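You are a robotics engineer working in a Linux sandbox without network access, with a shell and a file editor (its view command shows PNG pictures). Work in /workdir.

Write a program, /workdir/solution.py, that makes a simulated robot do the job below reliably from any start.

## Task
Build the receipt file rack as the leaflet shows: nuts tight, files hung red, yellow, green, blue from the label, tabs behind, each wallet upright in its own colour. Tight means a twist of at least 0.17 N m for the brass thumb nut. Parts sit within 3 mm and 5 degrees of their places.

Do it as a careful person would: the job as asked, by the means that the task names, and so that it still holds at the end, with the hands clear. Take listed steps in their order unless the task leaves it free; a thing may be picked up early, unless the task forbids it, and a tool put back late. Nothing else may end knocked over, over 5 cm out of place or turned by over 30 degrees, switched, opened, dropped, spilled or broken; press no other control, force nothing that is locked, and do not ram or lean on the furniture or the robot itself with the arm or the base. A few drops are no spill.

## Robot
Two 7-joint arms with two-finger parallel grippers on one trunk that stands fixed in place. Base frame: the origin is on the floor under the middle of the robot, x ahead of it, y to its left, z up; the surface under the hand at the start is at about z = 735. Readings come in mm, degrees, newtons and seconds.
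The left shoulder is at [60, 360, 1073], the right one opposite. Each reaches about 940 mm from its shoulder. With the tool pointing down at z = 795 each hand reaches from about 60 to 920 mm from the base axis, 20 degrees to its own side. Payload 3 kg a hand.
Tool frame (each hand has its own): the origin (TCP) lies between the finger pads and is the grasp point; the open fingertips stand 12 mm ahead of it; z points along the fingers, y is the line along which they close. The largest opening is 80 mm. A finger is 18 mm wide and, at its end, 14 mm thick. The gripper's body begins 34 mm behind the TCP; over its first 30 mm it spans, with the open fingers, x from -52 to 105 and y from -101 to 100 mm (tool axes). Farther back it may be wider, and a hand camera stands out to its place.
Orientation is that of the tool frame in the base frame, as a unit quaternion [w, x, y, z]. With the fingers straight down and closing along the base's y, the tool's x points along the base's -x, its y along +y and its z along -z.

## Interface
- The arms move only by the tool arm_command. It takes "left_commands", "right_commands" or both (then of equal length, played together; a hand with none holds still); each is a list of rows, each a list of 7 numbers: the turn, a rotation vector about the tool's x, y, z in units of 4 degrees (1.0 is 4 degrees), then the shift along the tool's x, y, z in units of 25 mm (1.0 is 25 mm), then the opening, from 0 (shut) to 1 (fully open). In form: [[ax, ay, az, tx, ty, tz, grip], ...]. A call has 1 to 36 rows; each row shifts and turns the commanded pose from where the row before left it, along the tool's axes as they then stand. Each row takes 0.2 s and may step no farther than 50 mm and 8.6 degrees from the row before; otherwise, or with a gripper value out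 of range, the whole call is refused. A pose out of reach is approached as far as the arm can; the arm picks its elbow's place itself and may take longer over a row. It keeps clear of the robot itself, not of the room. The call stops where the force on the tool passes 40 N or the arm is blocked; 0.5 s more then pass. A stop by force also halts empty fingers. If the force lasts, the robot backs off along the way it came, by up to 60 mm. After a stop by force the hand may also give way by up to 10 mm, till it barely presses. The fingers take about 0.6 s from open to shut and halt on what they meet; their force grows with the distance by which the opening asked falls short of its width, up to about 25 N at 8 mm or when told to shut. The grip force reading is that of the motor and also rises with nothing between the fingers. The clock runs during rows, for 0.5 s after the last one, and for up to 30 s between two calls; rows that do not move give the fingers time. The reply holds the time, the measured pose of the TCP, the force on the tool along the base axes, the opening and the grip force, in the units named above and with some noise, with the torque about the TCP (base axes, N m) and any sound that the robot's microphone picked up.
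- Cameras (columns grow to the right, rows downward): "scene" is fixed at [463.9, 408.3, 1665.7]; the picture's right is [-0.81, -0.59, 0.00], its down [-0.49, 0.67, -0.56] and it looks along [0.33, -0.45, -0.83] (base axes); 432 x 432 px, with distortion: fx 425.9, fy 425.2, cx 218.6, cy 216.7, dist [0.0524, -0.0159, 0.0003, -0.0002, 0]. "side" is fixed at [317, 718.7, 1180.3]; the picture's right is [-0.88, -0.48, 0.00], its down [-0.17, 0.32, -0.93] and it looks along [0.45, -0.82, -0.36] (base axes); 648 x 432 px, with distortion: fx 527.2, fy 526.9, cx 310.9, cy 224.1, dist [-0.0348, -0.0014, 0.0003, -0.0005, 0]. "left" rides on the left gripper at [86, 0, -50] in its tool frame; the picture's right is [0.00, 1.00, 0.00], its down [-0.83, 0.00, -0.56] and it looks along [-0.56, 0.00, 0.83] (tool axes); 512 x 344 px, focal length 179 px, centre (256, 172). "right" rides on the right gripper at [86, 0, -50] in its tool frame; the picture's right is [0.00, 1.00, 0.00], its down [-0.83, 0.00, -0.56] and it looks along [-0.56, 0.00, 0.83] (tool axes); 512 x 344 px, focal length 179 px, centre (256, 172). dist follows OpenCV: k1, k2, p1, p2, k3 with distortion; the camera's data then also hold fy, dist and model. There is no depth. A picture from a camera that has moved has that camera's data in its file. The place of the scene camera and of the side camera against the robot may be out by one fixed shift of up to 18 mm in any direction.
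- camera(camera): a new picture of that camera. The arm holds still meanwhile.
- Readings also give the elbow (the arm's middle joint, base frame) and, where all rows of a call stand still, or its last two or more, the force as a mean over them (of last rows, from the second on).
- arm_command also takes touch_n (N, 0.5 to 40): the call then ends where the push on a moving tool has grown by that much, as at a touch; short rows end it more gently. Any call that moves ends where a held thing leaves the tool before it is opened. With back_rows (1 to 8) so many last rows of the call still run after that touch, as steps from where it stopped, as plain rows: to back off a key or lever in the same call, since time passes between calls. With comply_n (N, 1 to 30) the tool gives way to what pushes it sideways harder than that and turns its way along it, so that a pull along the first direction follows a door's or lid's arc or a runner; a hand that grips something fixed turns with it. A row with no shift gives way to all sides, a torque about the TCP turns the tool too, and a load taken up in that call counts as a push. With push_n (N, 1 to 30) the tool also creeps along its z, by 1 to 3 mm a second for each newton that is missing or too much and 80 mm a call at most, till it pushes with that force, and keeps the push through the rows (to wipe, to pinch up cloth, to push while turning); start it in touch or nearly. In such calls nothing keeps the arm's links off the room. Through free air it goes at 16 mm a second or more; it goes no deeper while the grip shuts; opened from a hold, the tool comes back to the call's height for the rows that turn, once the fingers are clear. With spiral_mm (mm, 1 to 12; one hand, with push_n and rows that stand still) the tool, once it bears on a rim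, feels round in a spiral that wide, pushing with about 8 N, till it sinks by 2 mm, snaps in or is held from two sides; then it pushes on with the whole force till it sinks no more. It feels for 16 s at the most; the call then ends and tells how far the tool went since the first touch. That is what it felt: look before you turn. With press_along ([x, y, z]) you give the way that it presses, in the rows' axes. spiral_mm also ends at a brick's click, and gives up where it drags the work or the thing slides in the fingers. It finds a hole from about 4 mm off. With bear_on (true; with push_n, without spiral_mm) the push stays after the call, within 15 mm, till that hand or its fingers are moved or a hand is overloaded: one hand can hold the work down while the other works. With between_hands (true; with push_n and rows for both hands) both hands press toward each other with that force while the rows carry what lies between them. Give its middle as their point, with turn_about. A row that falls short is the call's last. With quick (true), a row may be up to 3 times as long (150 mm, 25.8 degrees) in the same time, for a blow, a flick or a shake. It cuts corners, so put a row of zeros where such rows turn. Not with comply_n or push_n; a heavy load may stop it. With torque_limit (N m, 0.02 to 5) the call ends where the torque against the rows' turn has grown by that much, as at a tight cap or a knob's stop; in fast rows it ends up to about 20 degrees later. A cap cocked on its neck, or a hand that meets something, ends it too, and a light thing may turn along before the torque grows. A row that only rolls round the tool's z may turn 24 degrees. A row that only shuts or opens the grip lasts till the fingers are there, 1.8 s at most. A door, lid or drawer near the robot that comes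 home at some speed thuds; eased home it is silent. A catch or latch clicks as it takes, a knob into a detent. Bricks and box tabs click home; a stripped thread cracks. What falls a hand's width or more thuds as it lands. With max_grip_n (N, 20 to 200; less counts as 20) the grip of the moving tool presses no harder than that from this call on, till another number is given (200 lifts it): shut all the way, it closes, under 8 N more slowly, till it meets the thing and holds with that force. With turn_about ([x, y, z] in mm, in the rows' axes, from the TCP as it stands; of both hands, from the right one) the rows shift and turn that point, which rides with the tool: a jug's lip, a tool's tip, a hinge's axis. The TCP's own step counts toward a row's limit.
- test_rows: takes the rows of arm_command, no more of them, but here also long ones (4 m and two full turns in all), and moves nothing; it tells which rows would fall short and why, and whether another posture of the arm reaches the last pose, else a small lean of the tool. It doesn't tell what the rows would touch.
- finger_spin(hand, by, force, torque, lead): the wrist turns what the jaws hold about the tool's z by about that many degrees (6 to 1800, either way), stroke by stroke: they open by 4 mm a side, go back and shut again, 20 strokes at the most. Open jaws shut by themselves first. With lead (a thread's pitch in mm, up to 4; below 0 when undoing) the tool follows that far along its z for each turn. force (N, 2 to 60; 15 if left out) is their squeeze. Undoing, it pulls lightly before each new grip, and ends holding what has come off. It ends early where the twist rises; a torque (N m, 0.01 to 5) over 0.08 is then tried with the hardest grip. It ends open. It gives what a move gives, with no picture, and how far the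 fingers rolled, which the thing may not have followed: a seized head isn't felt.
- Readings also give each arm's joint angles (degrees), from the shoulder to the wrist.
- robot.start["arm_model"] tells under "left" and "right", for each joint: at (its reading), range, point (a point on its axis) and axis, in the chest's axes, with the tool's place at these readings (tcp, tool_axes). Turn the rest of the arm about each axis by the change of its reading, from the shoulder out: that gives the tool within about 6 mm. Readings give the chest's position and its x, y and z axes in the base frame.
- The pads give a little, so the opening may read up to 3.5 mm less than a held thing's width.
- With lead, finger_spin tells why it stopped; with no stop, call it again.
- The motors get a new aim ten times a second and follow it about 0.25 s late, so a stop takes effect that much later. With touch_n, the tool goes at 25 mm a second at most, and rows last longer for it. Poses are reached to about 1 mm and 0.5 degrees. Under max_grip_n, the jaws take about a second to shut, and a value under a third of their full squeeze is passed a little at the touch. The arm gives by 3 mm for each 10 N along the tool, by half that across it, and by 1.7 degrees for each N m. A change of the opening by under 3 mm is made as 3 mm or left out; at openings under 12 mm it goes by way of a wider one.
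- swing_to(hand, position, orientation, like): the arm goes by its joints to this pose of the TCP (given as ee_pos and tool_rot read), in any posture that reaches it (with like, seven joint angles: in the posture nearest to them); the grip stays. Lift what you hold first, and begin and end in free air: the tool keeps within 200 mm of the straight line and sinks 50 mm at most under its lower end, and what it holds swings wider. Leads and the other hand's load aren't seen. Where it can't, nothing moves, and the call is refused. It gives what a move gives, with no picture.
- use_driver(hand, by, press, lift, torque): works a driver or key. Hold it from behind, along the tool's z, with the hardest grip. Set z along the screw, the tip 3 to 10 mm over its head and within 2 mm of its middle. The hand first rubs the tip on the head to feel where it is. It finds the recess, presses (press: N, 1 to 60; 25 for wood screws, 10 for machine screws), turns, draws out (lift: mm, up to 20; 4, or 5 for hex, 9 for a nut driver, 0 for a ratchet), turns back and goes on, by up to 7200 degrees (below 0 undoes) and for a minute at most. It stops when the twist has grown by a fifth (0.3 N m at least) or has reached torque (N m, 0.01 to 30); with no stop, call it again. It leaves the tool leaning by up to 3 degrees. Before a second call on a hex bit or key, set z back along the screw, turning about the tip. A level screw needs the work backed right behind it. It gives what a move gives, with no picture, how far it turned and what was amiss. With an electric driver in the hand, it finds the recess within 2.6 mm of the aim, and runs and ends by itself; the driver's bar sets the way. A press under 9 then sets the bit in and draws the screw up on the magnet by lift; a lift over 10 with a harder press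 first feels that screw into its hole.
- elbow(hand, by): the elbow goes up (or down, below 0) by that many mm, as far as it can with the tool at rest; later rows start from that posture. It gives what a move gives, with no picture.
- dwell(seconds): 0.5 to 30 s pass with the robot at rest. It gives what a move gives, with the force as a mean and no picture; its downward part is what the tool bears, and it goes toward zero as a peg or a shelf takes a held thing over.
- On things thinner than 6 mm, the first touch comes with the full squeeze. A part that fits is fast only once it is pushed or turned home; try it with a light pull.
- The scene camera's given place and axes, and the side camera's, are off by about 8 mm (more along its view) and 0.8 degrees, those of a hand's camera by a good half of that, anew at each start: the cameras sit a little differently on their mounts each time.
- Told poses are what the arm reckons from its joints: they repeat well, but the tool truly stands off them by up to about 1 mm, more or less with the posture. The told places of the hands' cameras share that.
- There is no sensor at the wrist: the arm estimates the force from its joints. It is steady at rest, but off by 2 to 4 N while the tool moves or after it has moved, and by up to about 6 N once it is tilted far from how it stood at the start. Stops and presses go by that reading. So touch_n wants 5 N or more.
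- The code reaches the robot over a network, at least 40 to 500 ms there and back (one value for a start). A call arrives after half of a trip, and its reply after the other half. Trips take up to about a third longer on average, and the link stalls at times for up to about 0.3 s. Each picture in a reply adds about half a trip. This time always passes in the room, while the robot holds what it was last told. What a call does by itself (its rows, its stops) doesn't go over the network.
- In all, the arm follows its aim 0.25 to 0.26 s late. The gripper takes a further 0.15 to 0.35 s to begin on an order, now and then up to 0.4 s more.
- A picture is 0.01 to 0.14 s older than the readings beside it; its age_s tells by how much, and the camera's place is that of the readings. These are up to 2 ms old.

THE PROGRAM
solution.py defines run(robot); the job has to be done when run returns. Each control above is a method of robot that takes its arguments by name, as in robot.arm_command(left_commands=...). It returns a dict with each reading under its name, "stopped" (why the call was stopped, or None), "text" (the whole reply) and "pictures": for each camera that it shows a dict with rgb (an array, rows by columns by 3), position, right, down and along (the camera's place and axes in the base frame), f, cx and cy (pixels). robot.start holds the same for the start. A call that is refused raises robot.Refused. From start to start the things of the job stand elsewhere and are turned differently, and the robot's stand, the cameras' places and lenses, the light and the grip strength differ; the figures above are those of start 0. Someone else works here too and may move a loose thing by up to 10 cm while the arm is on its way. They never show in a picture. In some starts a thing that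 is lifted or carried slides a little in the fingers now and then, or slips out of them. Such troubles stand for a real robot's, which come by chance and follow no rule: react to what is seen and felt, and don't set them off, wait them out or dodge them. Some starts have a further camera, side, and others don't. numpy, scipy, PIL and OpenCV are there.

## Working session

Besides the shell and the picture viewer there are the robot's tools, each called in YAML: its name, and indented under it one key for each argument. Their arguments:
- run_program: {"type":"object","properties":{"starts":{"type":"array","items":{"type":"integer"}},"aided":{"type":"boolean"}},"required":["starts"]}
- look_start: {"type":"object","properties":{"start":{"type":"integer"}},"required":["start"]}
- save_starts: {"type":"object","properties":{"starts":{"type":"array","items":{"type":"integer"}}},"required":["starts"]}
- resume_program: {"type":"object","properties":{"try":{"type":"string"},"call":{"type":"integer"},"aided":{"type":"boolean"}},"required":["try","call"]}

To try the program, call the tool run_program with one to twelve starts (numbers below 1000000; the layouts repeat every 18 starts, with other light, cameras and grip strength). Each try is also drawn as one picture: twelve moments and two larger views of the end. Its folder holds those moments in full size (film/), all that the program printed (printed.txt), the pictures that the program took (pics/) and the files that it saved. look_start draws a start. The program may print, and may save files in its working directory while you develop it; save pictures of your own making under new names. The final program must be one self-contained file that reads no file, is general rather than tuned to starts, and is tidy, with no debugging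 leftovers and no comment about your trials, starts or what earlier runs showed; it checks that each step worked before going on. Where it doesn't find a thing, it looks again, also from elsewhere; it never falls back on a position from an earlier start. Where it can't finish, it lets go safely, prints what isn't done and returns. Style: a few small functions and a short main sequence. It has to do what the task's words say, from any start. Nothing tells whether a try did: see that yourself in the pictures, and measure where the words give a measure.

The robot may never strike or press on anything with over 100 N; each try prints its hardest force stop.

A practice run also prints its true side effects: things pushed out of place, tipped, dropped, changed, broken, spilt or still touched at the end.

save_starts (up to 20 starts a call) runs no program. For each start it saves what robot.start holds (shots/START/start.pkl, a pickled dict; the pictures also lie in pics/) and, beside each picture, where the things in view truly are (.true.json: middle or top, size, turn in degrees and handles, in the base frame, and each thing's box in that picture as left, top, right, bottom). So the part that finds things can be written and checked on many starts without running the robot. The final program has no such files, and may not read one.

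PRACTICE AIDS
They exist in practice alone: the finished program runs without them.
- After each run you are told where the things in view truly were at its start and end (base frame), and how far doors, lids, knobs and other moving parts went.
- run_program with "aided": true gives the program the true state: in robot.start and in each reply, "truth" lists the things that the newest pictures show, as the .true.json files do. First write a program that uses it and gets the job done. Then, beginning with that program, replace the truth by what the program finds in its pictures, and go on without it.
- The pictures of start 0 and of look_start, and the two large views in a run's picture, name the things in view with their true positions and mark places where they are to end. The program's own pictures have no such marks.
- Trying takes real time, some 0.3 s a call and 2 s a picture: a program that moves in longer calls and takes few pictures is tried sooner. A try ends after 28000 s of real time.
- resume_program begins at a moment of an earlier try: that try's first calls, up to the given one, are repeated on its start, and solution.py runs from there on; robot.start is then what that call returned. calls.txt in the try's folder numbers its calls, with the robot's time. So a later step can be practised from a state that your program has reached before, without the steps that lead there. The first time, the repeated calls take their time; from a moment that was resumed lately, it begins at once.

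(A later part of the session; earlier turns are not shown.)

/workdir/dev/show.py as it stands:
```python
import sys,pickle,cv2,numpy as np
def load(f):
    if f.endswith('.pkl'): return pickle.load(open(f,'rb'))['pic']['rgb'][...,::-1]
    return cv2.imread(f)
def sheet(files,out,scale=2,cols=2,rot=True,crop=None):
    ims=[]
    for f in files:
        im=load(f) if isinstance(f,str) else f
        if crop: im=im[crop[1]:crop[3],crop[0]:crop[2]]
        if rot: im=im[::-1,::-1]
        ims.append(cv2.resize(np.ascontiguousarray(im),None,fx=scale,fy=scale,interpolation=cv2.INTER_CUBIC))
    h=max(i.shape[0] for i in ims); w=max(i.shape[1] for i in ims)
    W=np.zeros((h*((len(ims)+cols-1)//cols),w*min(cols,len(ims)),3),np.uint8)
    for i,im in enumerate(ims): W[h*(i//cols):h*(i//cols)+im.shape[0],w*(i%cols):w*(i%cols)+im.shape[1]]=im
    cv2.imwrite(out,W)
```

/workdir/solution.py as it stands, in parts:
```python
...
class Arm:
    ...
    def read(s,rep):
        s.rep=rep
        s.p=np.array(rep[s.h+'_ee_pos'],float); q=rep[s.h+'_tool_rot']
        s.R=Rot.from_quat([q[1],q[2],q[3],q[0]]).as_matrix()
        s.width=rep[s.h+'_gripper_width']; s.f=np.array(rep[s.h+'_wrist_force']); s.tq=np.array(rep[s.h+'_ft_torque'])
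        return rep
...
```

```bash
cd /workdir; cat > dev/vis0.py <<'E'
import numpy as np, cv2, pickle
from scipy.spatial.transform import Rotation as Rot
from scipy.optimize import least_squares
np.set_printoptions(precision=2,suppress=True,linewidth=200)
UP=np.array([0,0,1.])
def unit(v): return v/np.maximum(np.linalg.norm(v,axis=-1,keepdims=True),1e-9)
def turn_z(deg): return Rot.from_euler('z',deg,degrees=True).as_matrix()
class View:
    def __init__(s,pic,mount=np.zeros(6)):
        s.rgb=pic['rgb'].astype(np.float32); s.f=pic['f']; s.c=np.array([pic['cx'],pic['cy']])-.5
        s.told=np.array(pic['position'],float),np.array([pic['right'],pic['down'],pic['along']],float)
        s.set_mount(mount)
    def set_mount(s,m):
        s.pos=s.told[0]+m[:3]@s.told[1]; s.axes=Rot.from_rotvec(m[3:],degrees=True).as_matrix().T@s.told[1]
    def project(s,P):
        c=(P-s.pos)@s.axes.T
        return s.c+s.f*c[...,:2]/np.maximum(c[...,2:],1.)
    def sample(s,uv,img=None):
        uv=uv.astype(np.float32)
        return cv2.remap(s.rgb if img is None else img,uv[...,0],uv[...,1],cv2.INTER_CUBIC,borderMode=cv2.BORDER_REPLICATE)
    def inside(s,uv,m=3):
        return (uv[...,0]>m)&(uv[...,1]>m)&(uv[...,0]<s.rgb.shape[1]-1-m)&(uv[...,1]<s.rgb.shape[0]-1-m)
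def seg(A,B,N,tone,n=None,trim=.15):
    A,B=np.array(A,float),np.array(B,float)
    t=np.linspace(trim,1-trim,n or 5)[:,None]
    P=A+t*(B-A)
    return np.hstack([P,np.tile(unit(B-A),(len(P),1)),np.tile(N,(len(P),1)),np.tile(tone,(len(P),1))])
def rect(c,hx,hy,tone,n,trim=.15):
    c=np.array(c,float); K=[c+[a*hx,b*hy,0] for a,b in ((1,1),(-1,1),(-1,-1),(1,-1))]
    return np.vstack([seg(K[i],K[(i+1)%4],np.cross(UP,unit(K[(i+1)%4]-K[i])),tone,n,trim) for i in range(4)])
def ring(c,r,tone,n=12):
    a=np.arange(n)*2*np.pi/n; d=np.stack([np.cos(a),np.sin(a),0*a],1)
    return np.hstack([c+r*d,np.cross(UP,d),-d,np.tile(tone,(n,1))])
def placed(E,R,t):
    return np.hstack([E[:,:3]@R.T+t,E[:,3:6]@R.T,E[:,6:9]@R.T,E[:,9:]])
def find_edges(v,E,reach,least=3.):
    u=v.project(E[:,:3]); t=unit(v.project(E[:,:3]+E[:,3:6])-u); n=t[:,::-1]*[1,-1]
    n*=np.sign(np.sum(n*(v.project(E[:,:3]+E[:,6:9])-u),1))[:,None]
    k=np.arange(-reach-1.5,reach+1.6,.5)
    prof=sum(v.sample(u[:,None]+k[:,None]*n[:,None]+d*t[:,None]) for d in (-1,0,1))/3
    g=np.einsum('nkc,nc->nk',prof,E[:,9:12]); g=g[:,4:]-g[:,:-4]; k=k[2:-2]
    g=np.where(E[:,9:12].sum(1,keepdims=True)>2,np.abs(g)/3,g)
    i=np.argmax(g[:,1:-1],1)+1; r=np.arange(len(E))
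    a,b,c=g[r,i-1],g[r,i],g[r,i+1]
    ok=(b>least)&(b>=a)&(b>=c)&v.inside(u)
    off=k[i]+.25*(a-c)/np.minimum(a-2*b+c,-1e-6)
    return n,np.sum(n*u,1)+off,ok
def fit(views,model,x0,reaches=(5,3,2),prior=None,least=3.):
    x=np.array(x0,float)
    for reach in reaches:
        found=[find_edges(v,model(x,v),reach,least) for v in views]
        def res(x):
            r=[(np.sum(n*v.project(model(x,v)[:,:3]),1)-d)[ok] for v,(n,d,ok) in zip(views,found)]
            return np.concatenate(r+[(x-x0)*(prior if prior is not None else 1e-3)])
        sol=least_squares(res,x,loss='cauchy',f_scale=reach/6,max_nfev=12,x_scale='jac',diff_step=None)
        x=sol.x
    r=res(x)[:-len(x)]
    return x,r,sum(len(f[2]) for f in found)
def draw(v,E,s=3,box=None,reach=None):
    im=cv2.resize(np.clip(v.rgb[...,::-1]*1.3,0,255).astype(np.uint8),None,fx=s,fy=s,interpolation=cv2.INTER_CUBIC)
    u=v.project(E[:,:3])
    for p in u:
        if np.abs(p).max()<2000: cv2.circle(im,tuple(int(round(c*16)) for c in (p+.5)*s-.5),16,(0,255,255),-1,cv2.LINE_AA,4)
    if box is None: return im[::-1,::-1]
    lo=np.clip(u.min(0)-box,0,None).astype(int)*s; hi=(u.max(0)+box).astype(int)*s
    return im[lo[1]:hi[1],lo[0]:hi[0]][::-1,::-1]
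def PIC(f): return pickle.load(open(f,'rb'))['pic']
WOOD=np.array([.7,0,-.7]); BRIGHT=np.array([1,1,1])/3; DARK=-BRIGHT; PAPER=np.array([0,.5,.5])
E
cat > dev/t_geo.py <<'E'
import sys;sys.path.insert(0,'dev')
from vis0 import *
from show import sheet
def base(g):
    hx,hy,sx,sy,sh,px,phx,phy,lx,lhx,lhy=g
    return np.vstack([rect([0,0,0],hx,hy,WOOD,12,.05)[np.r_[0:12,24:48]]]+[rect([a*sx,b*sy,0],sh,sh,-WOOD*.5+DARK*.5,3,.25) for a in(1,-1) for b in (1,-1)]+[rect([px,0,0],phx,phy,DARK,8),rect([lx,0,0],lhx,lhy,PAPER,6)])
def rails(g):
    hl,hh,hr=g
    return np.vstack([e for x in (0,47) for e in (rect([x,0,0],7,hl,BRIGHT,6),ring([x,hh,0],hr,DARK),ring([x,-hh,0],hr,DARK))])
for run,yb in (('runs/007_start0/',-86),('runs/007_start8/',64)):
  for h in 'rl':
    V=[View(PIC(f'{run}c{h}{i}.pkl')) for i in range(8)]
    def model(x,v):
        v.set_mount(x[:6])
        return np.vstack([placed(base(x[10:21]),turn_z(x[9]),x[6:9]),placed(rails(x[24:27]),np.eye(3),x[21:24])])
    x0=np.r_[np.zeros(6),795,yb,768,0,102,127,84,108,6.5,32,27,67,-87,10,42,610,yb,758,94,84,4]
    pr=np.r_[[.01]*10,[10]*11,.01,.01,.01,10,10,10]
    x,r,n=fit(V,model,x0,(10,6,4),pr)
    x,r,n=fit(V,model,x,(3,2,2),pr*0+.01)
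    print(h,x[:6],x[6:10],x[10:21],x[21:],len(r),n,np.median(abs(r)))
    print('   ',end='')
    for v in V:
        E=model(x,v)
        y,r,n=fit([v],lambda y,v:placed(base(x[10:21]),turn_z(y[2]),[y[0],y[1],x[8]]),x[[6,7,9]],(2,2))
        print(y-x[[6,7,9]],end='')
    print()
sheet([draw(v,model(x,v),2) for v in V[:6]],'v/a.png',.9,2,False)
E
time python3 dev/t_geo.py
```

```text
r [ 3.75  3.41  8.58  0.07 -0.01 -0.36] [800.15 -85.67 767.44   0.08] [ 99.37 124.88  81.86 105.92   6.09  29.79  25.57  65.49 -83.54  10.26  40.26] [610.23 -85.9  759.81  93.85  81.85   3.66] 1613 1888 0.1540774111298049
   [ 0.26 -0.14 -0.04][-0.34 -0.03 -0.13][0.03 0.03 0.03][-0.23  0.18  0.04][-0.28  0.24 -0.04][ 0.03  0.13 -0.  ][ 0.07 -0.57  0.04][ 0.29  0.01 -0.02]
l [-2.72  2.96 -2.35  0.08 -0.    0.54] [800.28 -86.39 767.2    0.11] [ 99.19 124.95  81.92 105.95   5.93  29.93  25.52  65.42 -83.66  10.36  40.38] [610.53 -86.52 758.91  94.05  82.     3.51] 1676 1888 0.14175907927721987
   [-0.   -0.07 -0.02][-0.08  0.08  0.02][ 0.08 -0.18 -0.03][-0.22 -0.13 -0.04][-0.05  0.02  0.  ][0.09 0.02 0.05][0.15 0.2  0.09][ 0.05  0.08 -0.03]
r [-2.17  3.37 -6.69  0.29  0.    0.45] [801.21  64.49 766.31   0.07] [ 99.72 125.4   82.21 106.22   5.79  29.91  25.49  65.48 -84.09  10.46  40.47] [610.79  64.48 757.73  94.5   82.29   3.38] 1673 1888 0.15334464240680745
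   [-0.44  0.08  0.02][-0.04  0.06 -0.02][ 0.09 -0.31 -0.01][ 0.11 -0.02  0.02][-0.23 -0.05  0.08][0.21 0.17 0.02][-0.18 -0.02  0.02][0.29 0.04 0.  ]
l [-3.13 -7.48 -6.05  0.04 -0.14  0.49] [801.11  63.49 766.6    0.01] [ 99.37 125.36  82.15 106.3    5.93  29.84  25.46  65.65 -84.02  10.44  40.46] [610.85  63.67 758.15  94.45  82.29   3.53] 1722 1888 0.14851262728542736
   [ 0.06 -0.07 -0.03][-0.01  0.23  0.03][ 0.02 -0.11 -0.02][-0.16  0.02  0.01][-0.03 -0.1   0.05][0.13 0.13 0.03][ 0.08 -0.07 -0.03][-0.06 -0.02  0.01]
real	1m4.821s
user	1m18.428s
sys	0m0.118s
```

View /workdir/v/a.png

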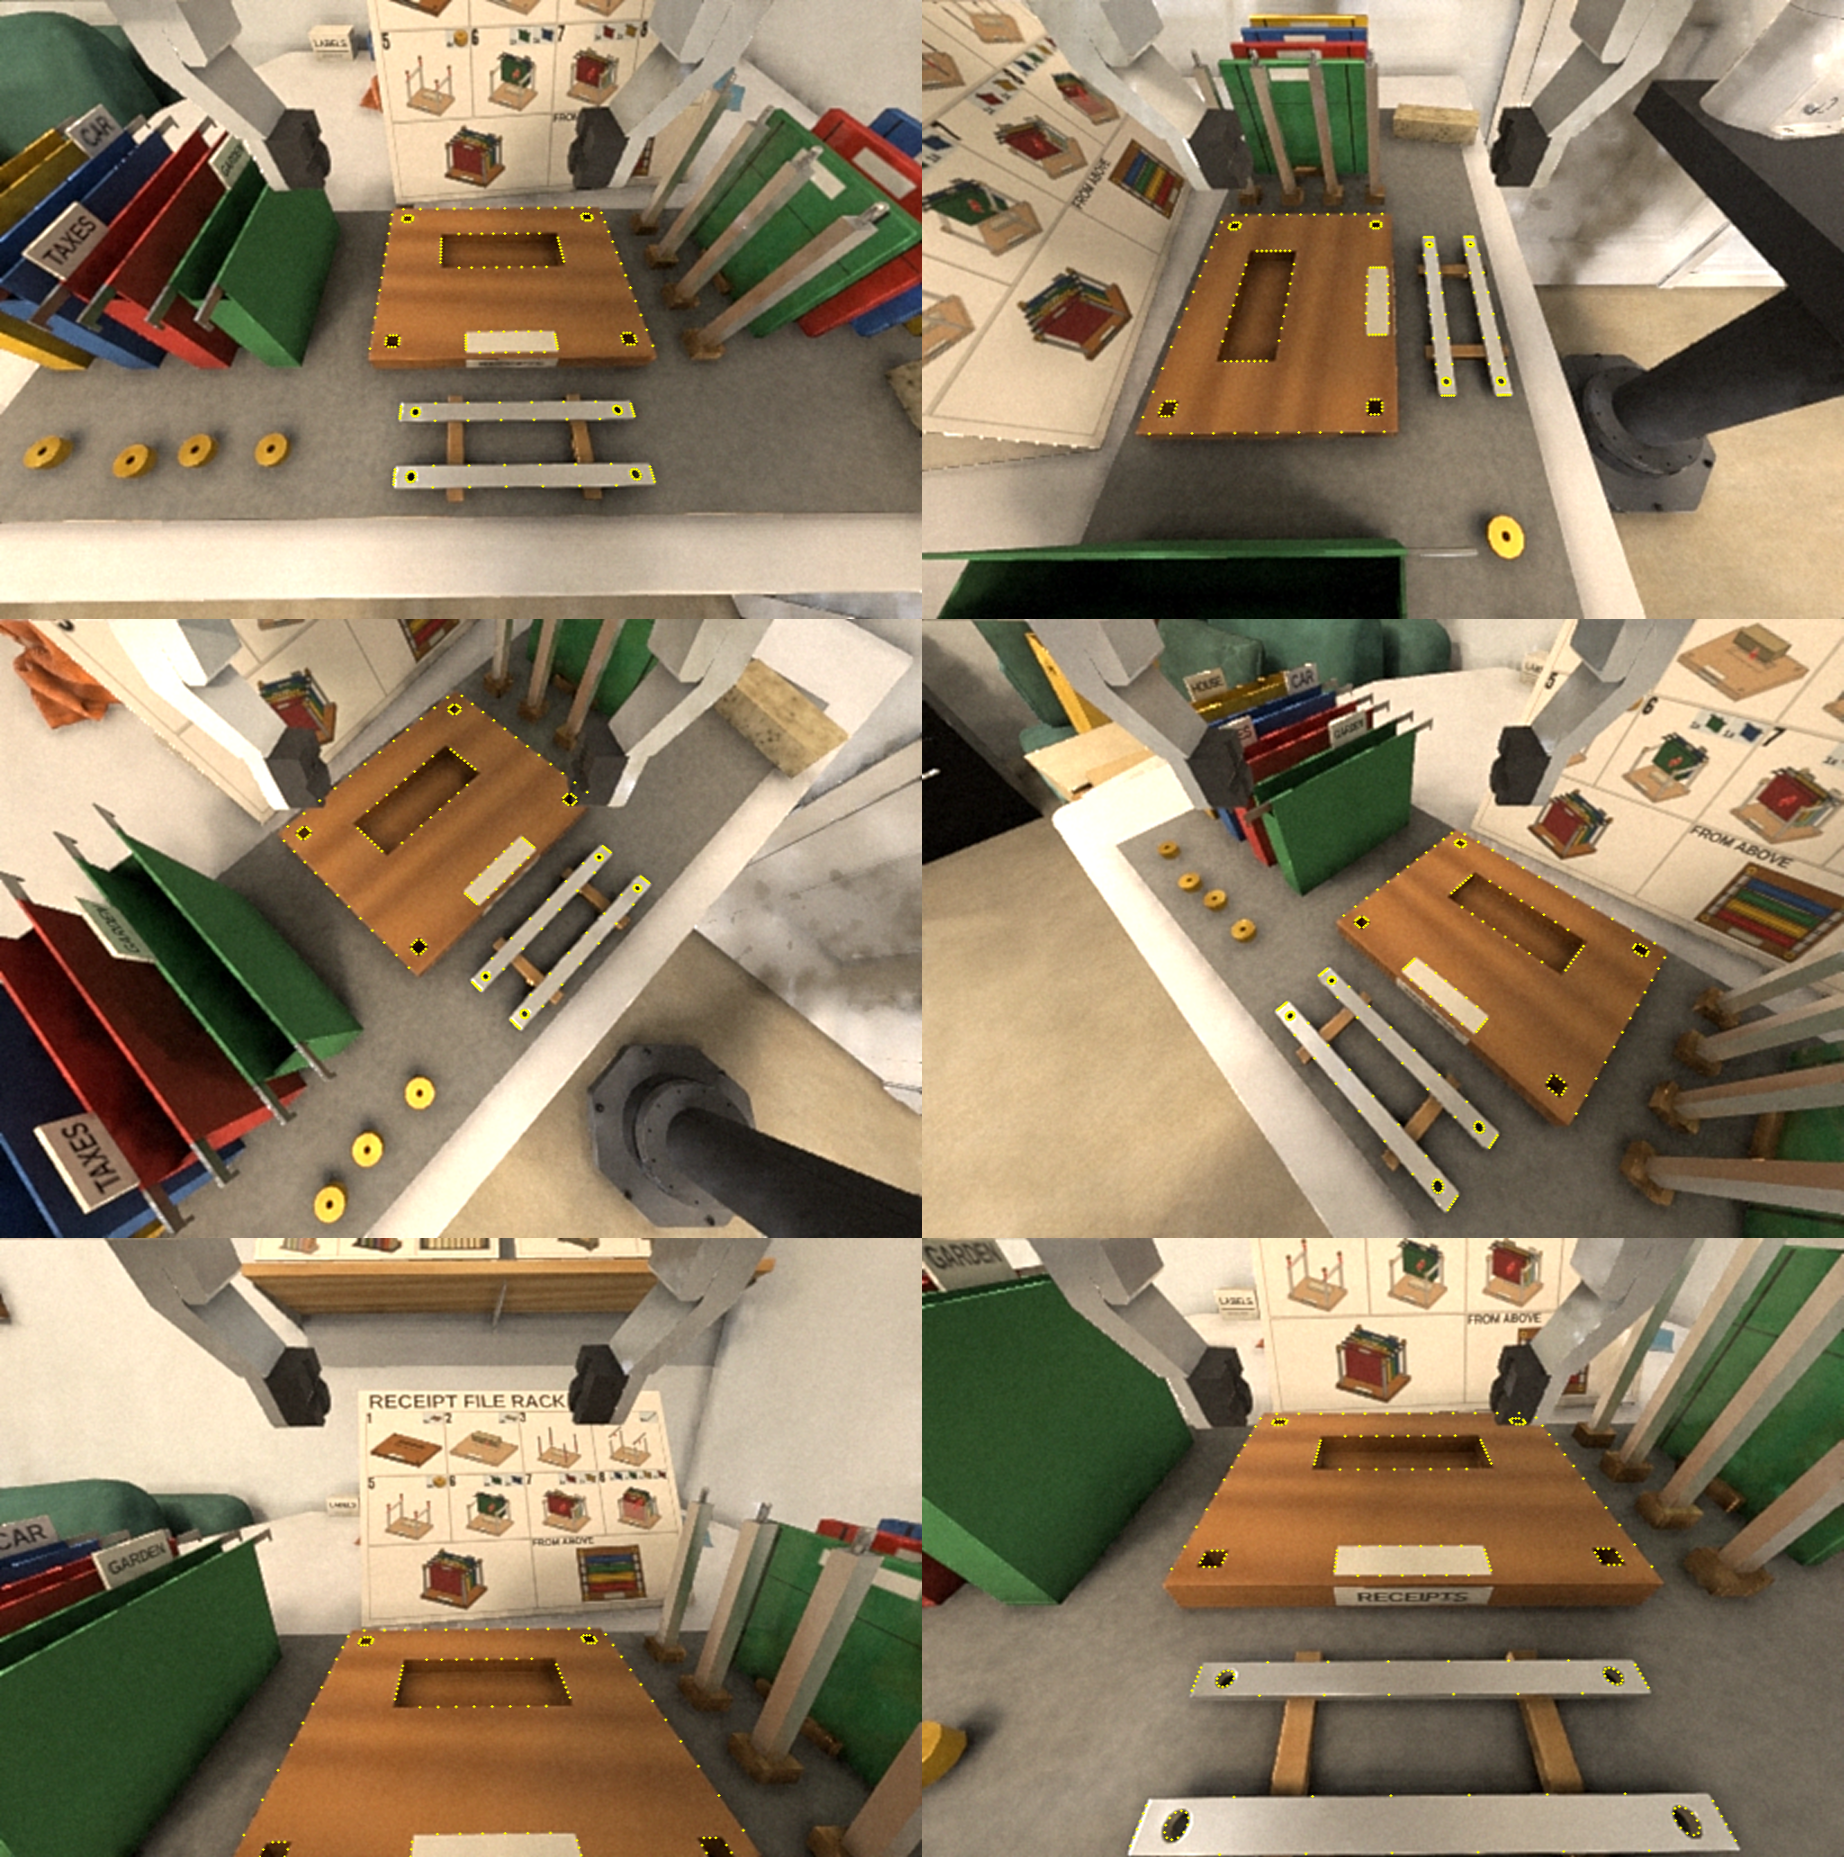

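```bash
cd /workdir
mkdir -p src; cat > src/00_head.py <<'E'
"""Builds the receipt file rack: weight, posts, rails, nuts, files, wallets.

Lengths are in mm and angles in degrees. Every part is found by fitting its edges to pictures of
the hand cameras, which are calibrated on the rack's base at the start.
"""
import cv2
import numpy as np
from scipy.spatial.transform import Rotation

X, Y, Z = np.eye(3)


class Trouble(Exception):
    """A step did not work."""


class Dropped(Trouble):
    """The held part has left the fingers."""


# ---------------------------------------------------------------- poses

def vec(*values):
    return np.array(values, float)


def unit(v):
    return v / np.maximum(np.linalg.norm(v, axis=-1, keepdims=True), 1e-9)


def pose(x=0., y=0., z=0., yaw=0., pitch=0., roll=0.):
    """A 4 x 4 pose. A positive pitch swings what hangs below it forward, a roll to the left."""
    T = np.eye(4)
    T[:3, :3] = Rotation.from_euler("ZYX", [yaw, -pitch, roll], degrees=True).as_matrix()
    T[:3, 3] = x, y, z
    return T


DOWN = np.diag([-1., 1., -1., 1.])      # fingers down, hand camera toward the robot
inv = np.linalg.inv


def at(T):
    return T[:3, 3].copy()


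def moved(T, shift):
    return pose(*shift) @ T


def apply(T, points):
    return np.asarray(points, float) @ T[:3, :3].T + T[:3, 3]


def turn_of(T):
    return Rotation.from_matrix(T[:3, :3]).as_rotvec(degrees=True)


def yaw_of(T):
    return np.degrees(np.arctan2(-T[0, 1], T[1, 1]))


def about(point, turn):
    """The motion that turns things about a point by a rotation vector."""
    T = np.eye(4)
    T[:3, :3] = Rotation.from_rotvec(turn, degrees=True).as_matrix()
    return pose(*point) @ T @ pose(*-np.asarray(point))


def blend(A, B, share):
    return moved(about(at(A), turn_of(B @ inv(A)) * share) @ A, (at(B) - at(A)) * share)


E
cat > src/20_vision.py <<'E'
# ---------------------------------------------------------------- pictures

# A tone is the way in which the colour changes when an edge is crossed into a part.
BRIGHT = vec(1, 1, 1) / 3
DARK = -BRIGHT
WARM = vec(.7, 0, -.7)
PAPER = vec(0, .5, .5)
ANY = vec(0, 0, 0)


class View:
    """A picture of a hand camera, with the camera's corrected place."""

    def __init__(self, picture, mount, tool, opening):
        self.rgb = picture["rgb"].astype(np.float32)
        self.focal, self.centre = picture["f"], vec(picture["cx"], picture["cy"]) - .5
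        self.told = np.eye(4)
        self.told[:3] = np.column_stack([picture[k] for k in ("right", "down", "along", "position")])
        self.tool, self.opening = tool, opening
        self.remount(mount)

    def remount(self, mount):
        self.camera = self.told @ pose(*mount)
        self.eye = at(self.camera)

    def project(self, points):
        local = (points - self.eye) @ self.camera[:3, :3]
        return self.centre + self.focal * local[..., :2] / np.maximum(local[..., 2:], 1.)

    def sample(self, pixels):
        pixels = np.clip(pixels, -9, 999).astype(np.float32)
        return cv2.remap(self.rgb, pixels[..., 0], pixels[..., 1], cv2.INTER_CUBIC,
                         borderMode=cv2.BORDER_REPLICATE)

    def shows(self, points):
        """Which points lie within the picture and are not behind a finger."""
        pixels = self.project(points)
        seen = np.all((pixels > 2) & (pixels < vec(*self.rgb.shape[1::-1]) - 3), axis=-1)
        eye, ends = apply(inv(self.tool), self.eye), apply(inv(self.tool), points)
        for x in (-9, 0, 9):
            share = (eye[0] - x) / np.maximum(eye[0] - ends[..., 0], 1e-6)
            cut = eye + share[..., None] * (ends - eye)
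            side = np.abs(cut[..., 1]) - self.opening / 2 - np.clip(-.5 * (cut[..., 2] + 8), 0, 12)
            seen &= ~((share < 1) & (cut[..., 2] < 13.5) & (side > -1.5) & (side < 17))
        return seen

    def plan(self, T, half_x, half_y, step=1.):
        """The picture as it lies on the x-y plane of T: colours, points and which of them show."""
        xs, ys = np.meshgrid(np.arange(-half_x, half_x + .01, step),
                             np.arange(-half_y, half_y + .01, step), indexing="ij")
        points = apply(T, np.dstack([xs, ys, 0 * xs]))
        return self.sample(self.project(points)), points, self.shows(points)


def line(a, b, inward, tone, count=6, trim=.12):
    """Edge samples from a to b. Each row holds a point, its tangent, the way inward and the tone."""
    a, b = vec(*a), vec(*b)
    points = a + np.linspace(trim, 1 - trim, count)[:, None] * (b - a)
    return np.hstack([points, np.tile(np.r_[unit(b - a), inward, tone], (count, 1))])


def rectangle(centre, half_x, half_y, tone, count=6, trim=.12):
    corners = [vec(*centre) + (i * half_x, j * half_y, 0) for i, j in ((1, 1), (-1, 1), (-1, -1), (1, -1))]
    return np.vstack([line(a, b, np.cross(Z, unit(b - a)), tone, count, trim)
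                      for a, b in zip(corners, corners[1:] + corners[:1])])


def circle(centre, radius, tone, count=12):
    angles = (np.arange(count) + .5) * 2 * np.pi / count
    out = np.column_stack([np.cos(angles), np.sin(angles), 0 * angles])
    return np.hstack([centre + radius * out, np.cross(Z, out), -out, np.tile(tone, (count, 1))])


def placed(edges, T):
    turn = T[:3, :3].T
    return np.hstack([apply(T, edges[:, :3]), edges[:, 3:6] @ turn, edges[:, 6:9] @ turn, edges[:, 9:]])


def find_edges(view, edges, span, faint=4.):
    """Searches across each edge sample: the normals, the places along them, and which were found."""
    points, tones = edges[:, :3], edges[:, 9:]
    pixels = view.project(points)
    along = unit(view.project(points + edges[:, 3:6]) - pixels)
    normal = along[:, ::-1] * (1, -1)
    normal *= np.sign(np.sum(normal * (view.project(points + edges[:, 6:9]) - pixels), 1))[:, None]
    steps = np.arange(-span - 1.5, span + 1.6, .5)
    colours = sum(view.sample((pixels + k * along)[:, None] + steps[:, None] * normal[:, None])
                  for k in (-1, 0, 1)) / 3
    change = colours[:, 4:] - colours[:, :-4]
    rise = np.where(tones.any(1)[:, None], np.einsum("nkc,nc->nk", change, tones),
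                    np.linalg.norm(change, axis=2) / 2)
    best, rows = np.argmax(rise[:, 1:-1], 1) + 1, np.arange(len(edges))
    before, peak, after = (rise[rows, best + k] for k in (-1, 0, 1))
    found = (peak > faint) & (peak >= before) & (peak >= after) & view.shows(points)
    offset = steps[2 + best] + .25 * (before - after) / np.minimum(before - 2 * peak + after, -1e-6)
    return normal, np.sum(normal * pixels, 1) + offset, found


def fit(views, model, doubt, spans=(5, 3, 2)):
    """Fits the numbers x of model(x, view) -> edges, which lie within about doubt of zero.

    Returns x and the share of the visible edge samples that the pictures bear out.
    """
    x, doubt = np.zeros(len(doubt)), vec(*doubt)
    for span in spans:
        marks = [find_edges(view, model(x, view), span) for view in views]

        def misses(x):
            pixels = [view.project(model(x, view)[:, :3]) for view in views]
            return np.concatenate([(np.sum(normal * p, 1) - place)[found]
                                   for p, (normal, place, found) in zip(pixels, marks)])

        miss = misses(x)
        slope = np.column_stack([(misses(x + d) - miss) / .02 for d in .02 * np.eye(len(x))])
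        step = np.zeros(len(x))
        for scale in span * vec(1, .5, .3, .2, .2, .2):
            weighted = slope.T / (1 + ((miss + slope @ step) / scale) ** 2) ** 2
            step = -np.linalg.solve(weighted @ slope + np.diag(.25 / doubt ** 2),
                                    weighted @ miss + .25 * x / doubt ** 2)
        x = x + step
    visible = sum(view.shows(model(x, view)[:, :3]).sum() for view in views)
    return x, np.sum(np.abs(misses(x)) < .8) / max(visible, 12)


E
cat > dev/dv.py <<'E'
# dev helpers (appended after the src files)
import pickle, os, sys, glob
np.set_printoptions(precision=2,suppress=True,linewidth=200)
def load_view(f,mount=np.zeros(6)):
    d=pickle.load(open(f,'rb'))
    if 'view' in d:
        v=View.__new__(View); v.__dict__.update(d['view']); v.rgb=v.rgb.astype(np.float32); return v
    T=np.eye(4); T[:3,:3]=d['R']; T[:3,3]=d['p']
    return View(d['pic'],mount,T,80.)
def draw(v,E=None,s=3,box=None,gain=1.3,E2=None):
    im=cv2.resize(np.clip(v.rgb[...,::-1]*gain,0,255).astype(np.uint8),None,fx=s,fy=s,interpolation=cv2.INTER_CUBIC)
    for F,col in ((E,(0,255,255)),(E2,(255,0,255))):
        if F is None: continue
        u=v.project(F[:,:3]); ok=v.shows(F[:,:3])
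        for p,o in zip(u,ok):
            if np.abs(p).max()<2000: cv2.circle(im,tuple(int(round(c*16)) for c in (p+.5)*s-.5),16,col if o else (0,0,255),-1,cv2.LINE_AA,4)
    if box is not None:
        u=v.project(E[:,:3])
        lo=(np.clip(u.min(0)-box,0,None).astype(int)*s).astype(int); hi=((u.max(0)+box).astype(int)*s).astype(int)
        im=im[lo[1]:hi[1],lo[0]:hi[0]]
    return np.ascontiguousarray(im[::-1,::-1])
def sheet(ims,out='/workdir/v/a.png',cols=2,scale=1):
    ims=[cv2.resize(i,None,fx=scale,fy=scale,interpolation=cv2.INTER_AREA if scale<1 else cv2.INTER_CUBIC) for i in ims if i.size]
    h=max(i.shape[0] for i in ims); w=max(i.shape[1] for i in ims)
    W=np.zeros((h*((len(ims)+cols-1)//cols),w*min(cols,len(ims)),3),np.uint8)
    for i,im in enumerate(ims): W[h*(i//cols):h*(i//cols)+im.shape[0],w*(i%cols):w*(i%cols)+im.shape[1]]=im
    cv2.imwrite(out,W)
def six(T):
    a=Rotation.from_matrix(T[:3,:3]).as_euler('ZYX',degrees=True)
    return np.r_[at(T),a[0],-a[1],a[2]]
E
cat > dev/env.py <<'E'
import glob as _g
for _f in sorted(_g.glob('/workdir/src/*.py'))+['/workdir/dev/dv.py']:
    exec(compile(open(_f).read(),_f,'exec'))
E
cat > dev/t_cal.py <<'E'
exec(open('/workdir/dev/env.py').read())
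import time
def base(g=np.zeros(8)):
    sh,px,phx,phy,lx,lhx,lhy,hr=g+[6.2,30,25.7,65.7,-84,10.4,40.4,3.6]
    return np.vstack([rectangle((0,0,0),100,125,WARM,12,.05)[np.r_[0:12,24:48]]]+[rectangle((a*82,b*106,0),sh,sh,(DARK-WARM)/2,3,.25) for a in(1,-1) for b in (1,-1)]+[rectangle((px,0,0),phx,phy,DARK,8),rectangle((lx,0,0),lhx,lhy,PAPER,6)])
B=base()
for run,yb in (('runs/007_start0/',-86),('runs/007_start8/',64)):
  for h in 'rl':
    V=[load_view(f'{run}c{h}{i}.pkl') for i in range(8)]
    for sub in (range(8),(0,1,3,4,5),(0,1,4,5),(1,3,4,6)):
        def model(x,v):
            v.remount(x[:6]); return placed(B,pose(800,yb,766)@pose(*x[6:]))
        t=time.time()
        x,q=fit([V[i] for i in sub],model,[5,5,5,.5,.5,.5,20,20,5,5],(12,8,5,3,2,2))
        print(h,x,round(q,2),round(time.time()-t,2),sub)
E
python3 dev/t_cal.py
```

```text
r [ 3.34  2.45  8.91 -0.34 -0.03 -0.02  0.28  0.22  0.58  0.06] 0.99 0.07 range(0, 8)
r [ 3.25  2.54  8.85 -0.32 -0.03 -0.01  0.18  0.25  0.59  0.07] 1.0 0.05 (0, 1, 3, 4, 5)
r [ 2.66  1.96  9.31 -0.37 -0.12  0.04  0.19 -0.06 -0.33  0.11] 1.0 0.04 (0, 1, 4, 5)
r [ 3.77  2.23  8.92 -0.39  0.02 -0.09 -0.15  0.25  0.97  0.1 ] 0.99 0.04 (1, 3, 4, 6)
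l [-2.91  2.46 -2.27  0.55 -0.04  0.03  0.48 -0.39  0.8   0.13] 1.0 0.07 range(0, 8)
l [-2.75  2.42 -2.43  0.53 -0.02 -0.    0.47 -0.36  0.88  0.14] 1.0 0.04 (0, 1, 3, 4, 5)
l [-2.72  2.43 -2.28  0.54 -0.03  0.03  0.51 -0.28  0.72  0.15] 1.0 0.04 (0, 1, 4, 5)
l [-2.96  2.57 -2.42  0.56 -0.05  0.02  0.42 -0.37  1.01  0.13] 1.0 0.04 (1, 3, 4, 6)
r [-2.17  2.95 -6.42  0.46  0.    0.21  1.03  0.4   0.35  0.05] 0.98 0.07 range(0, 8)
r [-2.45  2.87 -6.27  0.49 -0.03  0.21  0.96  0.32  0.37  0.05] 0.98 0.05 (0, 1, 3, 4, 5)
r [-2.1   3.05 -6.46  0.5   0.02  0.18  0.96  0.46  0.71  0.01] 0.98 0.04 (0, 1, 4, 5)
r [-1.98  3.1  -6.41  0.47  0.04  0.25  1.05  0.41  0.17  0.05] 0.98 0.04 (1, 3, 4, 6)
l [-2.99 -7.55 -5.9   0.49  0.15  0.01  0.97 -0.42  0.81  0.  ] 0.99 0.07 range(0, 8)
l [-2.97 -7.4  -5.97  0.52  0.16 -0.    0.91 -0.39  1.1  -0.02] 0.99 0.04 (0, 1, 3, 4, 5)
l [-2.91 -7.42 -5.78  0.54  0.15  0.04  0.98 -0.27  0.84 -0.03] 0.99 0.04 (0, 1, 4, 5)
l [-2.63 -7.37 -6.04  0.49  0.21  0.    0.92 -0.41  1.03 -0.03] 0.99 0.04 (1, 3, 4, 6)
```

```bash
cd /workdir; cat > dev/t.py <<'E'
exec(open('/workdir/dev/env.py').read())
for run in ('runs/007_start0/','runs/007_start8/'):
  for h in 'rl':
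    for i in range(8):
        v=load_view(f'{run}c{h}{i}.pkl')
        N=np.eye(4); N[:3,:3]=np.array([[0,1,0],[-.8276,0,-.5613],[-.5613,0,.8276]]).T; N[:3,3]=86,0,-50
        T2=v.told@inv(N)
        print(h,i,'base',at(T2)-at(v.tool),'tool',at(inv(v.tool)@T2),'rot',turn_of(T2@inv(v.tool)),turn_of(inv(v.tool)@T2))
E
python3 dev/t.py | awk 'NR<=16 || NR%2==0'
```

```text
r 0 base [0.1  0.57 1.59] tool [-0.09  0.56 -1.59] rot [ 0.03 -0.11  0.1 ] [-0.03 -0.11 -0.1 ]
r 1 base [ 0.02 -0.09  1.75] tool [ 0.1  -0.01 -1.75] rot [ 0.06 -0.01 -0.02] [ 0.01 -0.06  0.02]
r 2 base [0.36 0.46 1.06] tool [-0.18  0.07 -1.2 ] rot [-0.05 -0.03 -0.03] [0.04 0.01 0.05]
r 3 base [0.1  0.51 1.88] tool [ 0.29  0.42 -1.88] rot [-0.03  0.08  0.07] [ 0.08  0.03 -0.07]
r 4 base [-0.07  0.02  1.14] tool [-0.6   0.02 -0.97] rot [-0.11  0.04 -0.03] [ 0.11  0.04 -0.03]
r 5 base [0.06 0.29 0.88] tool [-0.21  0.29 -0.86] rot [-0.13  0.06  0.04] [ 0.13  0.06 -0.06]
r 6 base [0.02 0.05 2.1 ] tool [-0.03  0.05 -2.1 ] rot [-0.02  0.09  0.11] [ 0.02  0.09 -0.11]
r 7 base [0.08 0.48 1.6 ] tool [-0.35  0.48 -1.56] rot [-0.07 -0.07  0.04] [ 0.06 -0.06 -0.05]
l 0 base [0.39 0.75 0.68] tool [-0.39  0.75 -0.68] rot [-0.07  0.01  0.07] [ 0.07  0.01 -0.07]
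l 1 base [ 0.56 -0.38  0.7 ] tool [-0.38  0.56 -0.7 ] rot [-0.12  0.04  0.17] [ 0.04 -0.12 -0.17]
l 2 base [0.89 0.66 0.63] tool [ 0.21  1.09 -0.62] rot [-0.01  0.05 -0.03] [0.04 0.02 0.04]
l 3 base [0.64 0.55 0.63] tool [-0.82  0.05 -0.65] rot [-0.04 -0.02  0.04] [ 0.04  0.   -0.04]
l 4 base [0.45 0.28 1.04] tool [-0.96  0.28 -0.62] rot [-0.21  0.05  0.18] [ 0.06 -0.01 -0.28]
l 5 base [1.43 1.16 1.08] tool [-1.41  1.33 -0.9 ] rot [-0.35  0.32  0.07] [ 0.37  0.24 -0.18]
l 6 base [0.87 0.18 0.93] tool [-0.86  0.28 -0.92] rot [-0.17 -0.    0.1 ] [ 0.17 -0.04 -0.1 ]
l 7 base [0.48 0.61 1.61] tool [-0.69  0.55 -1.55] rot [-0.05 -0.11  0.15] [-0.   -0.13 -0.14]
r 1 base [ 0.96 -0.31  1.45] tool [ 0.31 -0.97 -1.44] rot [-0.07 -0.07 -0.15] [0.06 0.07 0.15]
r 3 base [0.39 0.62 2.46] tool [ 0.12  0.82 -2.43] rot [-0.05 -0.15  0.04] [-0.06 -0.15 -0.05]
r 5 base [0.53 0.07 1.95] tool [-0.9   0.1  -1.81] rot [-0.12 -0.15  0.02] [ 0.13 -0.14 -0.06]
r 7 base [ 0.19 -0.2   2.02] tool [-0.56 -0.14 -1.96] rot [ 0.03 -0.15  0.03] [-0.03 -0.15 -0.03]
l 1 base [0.68 0.15 1.13] tool [ 0.15  0.68 -1.13] rot [-0.2  -0.08  0.06] [-0.08 -0.2  -0.06]
l 3 base [ 0.62 -1.04  0.58] tool [ 0.3  -1.17 -0.58] rot [ 0.07 -0.07 -0.11] [-0.   -0.1   0.11]
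l 5 base [1.11 0.27 1.61] tool [-1.37  0.27 -1.39] rot [-0.24 -0.2  -0.04] [ 0.24 -0.2  -0.  ]
l 7 base [ 0.97 -0.64  1.34] tool [-1.18 -0.65 -1.15] rot [-0.04 -0.17  0.01] [ 0.03 -0.17 -0.02]
```

```bash
cd /workdir; cat > src/10_arm.py <<'E'
# ---------------------------------------------------------------- arms

STRETCH = 719.          # shoulder to wrist, with the elbow straight


class Arm:
    """One arm with its gripper and hand camera."""

    def __init__(self, robot, name):
        self.robot, self.name, self.side = robot, name, 1 if name == "left" else -1
        self.shoulder = vec(*robot.start["chest position"]) + robot.start["arm_model"][name]["point"][0]
        self.mount, self.white = np.zeros(6), np.ones(3)
        self.read(robot.start)
        self.aim, self.grip, self.holding = self.tool, min(self.width, 80.), False

    def read(self, reply):
        w, x, y, z = reply[self.name + "_tool_rot"]
        self.tool = pose(*reply[self.name + "_ee_pos"])
        self.tool[:3, :3] = Rotation.from_quat([x, y, z, w]).as_matrix()
        self.width = reply[self.name + "_gripper_width"]
        self.force = vec(*reply[self.name + "_wrist_force"])
        self.torque = vec(*reply[self.name + "_ft_torque"])
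        self.text = reply["text"]

    def slack(self, T):
        """By how much the wrist stays within the arm's stretch at this tool pose."""
        wrist = at(T) - 207 * T[:3, 2] - self.shoulder
        along = wrist @ T[:3, 2]
        return STRETCH - np.hypot(along, np.sqrt(wrist @ wrist - along ** 2) - 88)

    def rows(self, targets, step=40., turn=8.):
        rows = []
        for target in targets:
            start = self.aim
            count = np.ceil(max(1, np.linalg.norm(at(target) - at(start)) / step,
                                np.linalg.norm(turn_of(inv(start) @ target)) / turn))
            for share in np.arange(1, count + 1) / count:
                change = inv(self.aim) @ blend(start, target, share)
                rows.append([*(turn_of(change) / 4).tolist(), *(at(change) / 25).tolist(), self.grip / 80])
                self.aim = self.aim @ change
            self.aim = target
        return rows

    def send(self, rows, **options):
        """Plays rows and tells whether they were stopped."""
        for first in range(0, len(rows), 36):
            reply = self.robot.arm_command(**{self.name + "_commands": rows[first:first + 36]}, **options)
            self.read(reply)
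            log("send", self, rows, options, reply)
            short = "short" in reply["text"]
            if reply["stopped"] or short or "push_n" in options:
                self.aim = self.tool
            if self.holding and self.width < self.holding - 1.5:
                self.holding = False
                raise Dropped("the part slipped out of the fingers")
            if short:
                raise Trouble(f"the {self.name} arm cannot reach that far")
            if reply["stopped"]:
                return True
        return False

    def move(self, *targets, step=40., turn=8.):
        if self.send(self.rows(targets, step, turn)):
            raise Trouble(f"the {self.name} hand met something on its way")

    def shift(self, *by, step=40.):
        self.move(moved(self.aim, by), step=step)

    def feel(self, target, force=5., step=3.):
        """Moves slowly and tells whether the hand touched something."""
        return self.send(self.rows([target], step), touch_n=force)

    def open(self, width):
        self.grip, self.holding = float(width), False
        self.send(self.rows([self.aim]))

    def shut(self, thickness):
        """Takes hold of a part of about that thickness."""
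        self.open(0)
        if not max(thickness - 4, .3) < self.width < thickness + 2.5:
            raise Trouble(f"the grip closed to {self.width} mm on a part of {thickness} mm")
        self.holding = self.width

    def look(self):
        self.send(self.rows([self.aim]))
        picture = self.robot.camera(camera=self.name)["pictures"][self.name]
        return keep(View(picture, self.mount, self.white, self.tool, self.width), self)


E
python3 - <<'E'
s=open('/workdir/src/20_vision.py').read()
s=s.replace('''    def __init__(self, picture, mount, tool, opening):
        self.rgb = picture["rgb"].astype(np.float32)
''','''    def __init__(self, picture, mount, white, tool, opening):
        self.rgb = (picture["rgb"] / white).astype(np.float32)
''')
s=s.replace('''ANY = vec(0, 0, 0)
''','''ANY = vec(0, 0, 0)

# Hue, its spread, and the range of saturation of each material.
COLOURS = {"wood": (28, 9, .45, .9), "granite": (43, 14, .25, .62), "brass": (43, 10, .55, 1.),
           "red": (357, 16, .45, 1.), "yellow": (47, 10, .65, 1.), "green": (130, 35, .3, 1.),
           "blue": (218, 25, .4, 1.)}
''')
s=s.replace('''    def plan(self''','''    def likeness(self, colour):
        """For each pixel, from 0 to 1, how much it looks like a material."""
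        hue, spread, low, high = COLOURS[colour]
        h, s, v = cv2.split(cv2.cvtColor(cv2.GaussianBlur(self.rgb, (0, 0), .7), cv2.COLOR_RGB2HSV))
        off = np.abs((h - hue + 180) % 360 - 180) / spread
        return (np.clip(3 - 2.5 * off, 0, 1) * np.clip((s - low) / .1 + .5, 0, 1)
                * np.clip((high - s) / .1 + 1, 0, 1) * np.clip(v / 8 - 1, 0, 1))

    def plan(self''')
open('/workdir/src/20_vision.py','w').write(s)
s=open('/workdir/dev/dv.py').read()
s=s.replace("View(d['pic'],mount,T,80.)","View(d['pic'],mount,np.ones(3),T,80.)")
open('/workdir/dev/dv.py','w').write(s)
E
cat > dev/t.py <<'E'
exec(open('/workdir/dev/env.py').read())
ims=[]
for s in range(18):
  d=pickle.load(open(f'shots/{s}/start.pkl','rb'))
  for h in ('left','right'):
    T=pose(*d[h+'_ee_pos'])@DOWN
    v=View(d['pictures'][h],np.zeros(6),np.ones(3),T,80)
    c,P,ok=v.plan(pose(650,0,744),70,350,3)
    c=c[ok]; w=np.median(c/c.mean(1,keepdims=True),0)
    v=View(d['pictures'][h],np.zeros(6),w,T,80)
    if s%3==0: print(s,h,w,np.median(c))
    if (h=='left')==(s%2==0) and s<12:
        im=np.zeros_like(v.rgb)
        for n,col in dict(wood=(255,128,0),granite=(255,255,255),brass=(255,0,255),red=(255,0,0),yellow=(0,255,0),green=(0,150,0),blue=(0,0,255)).items(): im+=v.likeness(n)[...,None]*col
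        ims.append(np.clip(im,0,255).astype(np.uint8)[::-1,::-1,::-1][40:260])
sheet(ims,cols=3)
E
python3 dev/t.py
```

```text
0 left [1.05 1.02 0.93] 67.68654
0 right [1.05 1.02 0.93] 70.13572
3 left [1.07 1.01 0.92] 68.19635
3 right [1.04 1.02 0.94] 66.02562
6 left [1.09 1.01 0.9 ] 74.17104
6 right [1.09 1.   0.91] 64.18533
9 left [1.07 1.01 0.92] 66.81318
9 right [1.18 0.99 0.83] 63.817665
12 left [1.09 1.01 0.9 ] 71.68083
12 right [1.06 1.01 0.93] 74.6157
15 left [1.08 1.01 0.91] 60.48413
15 right [1.06 1.01 0.93] 57.823666
```

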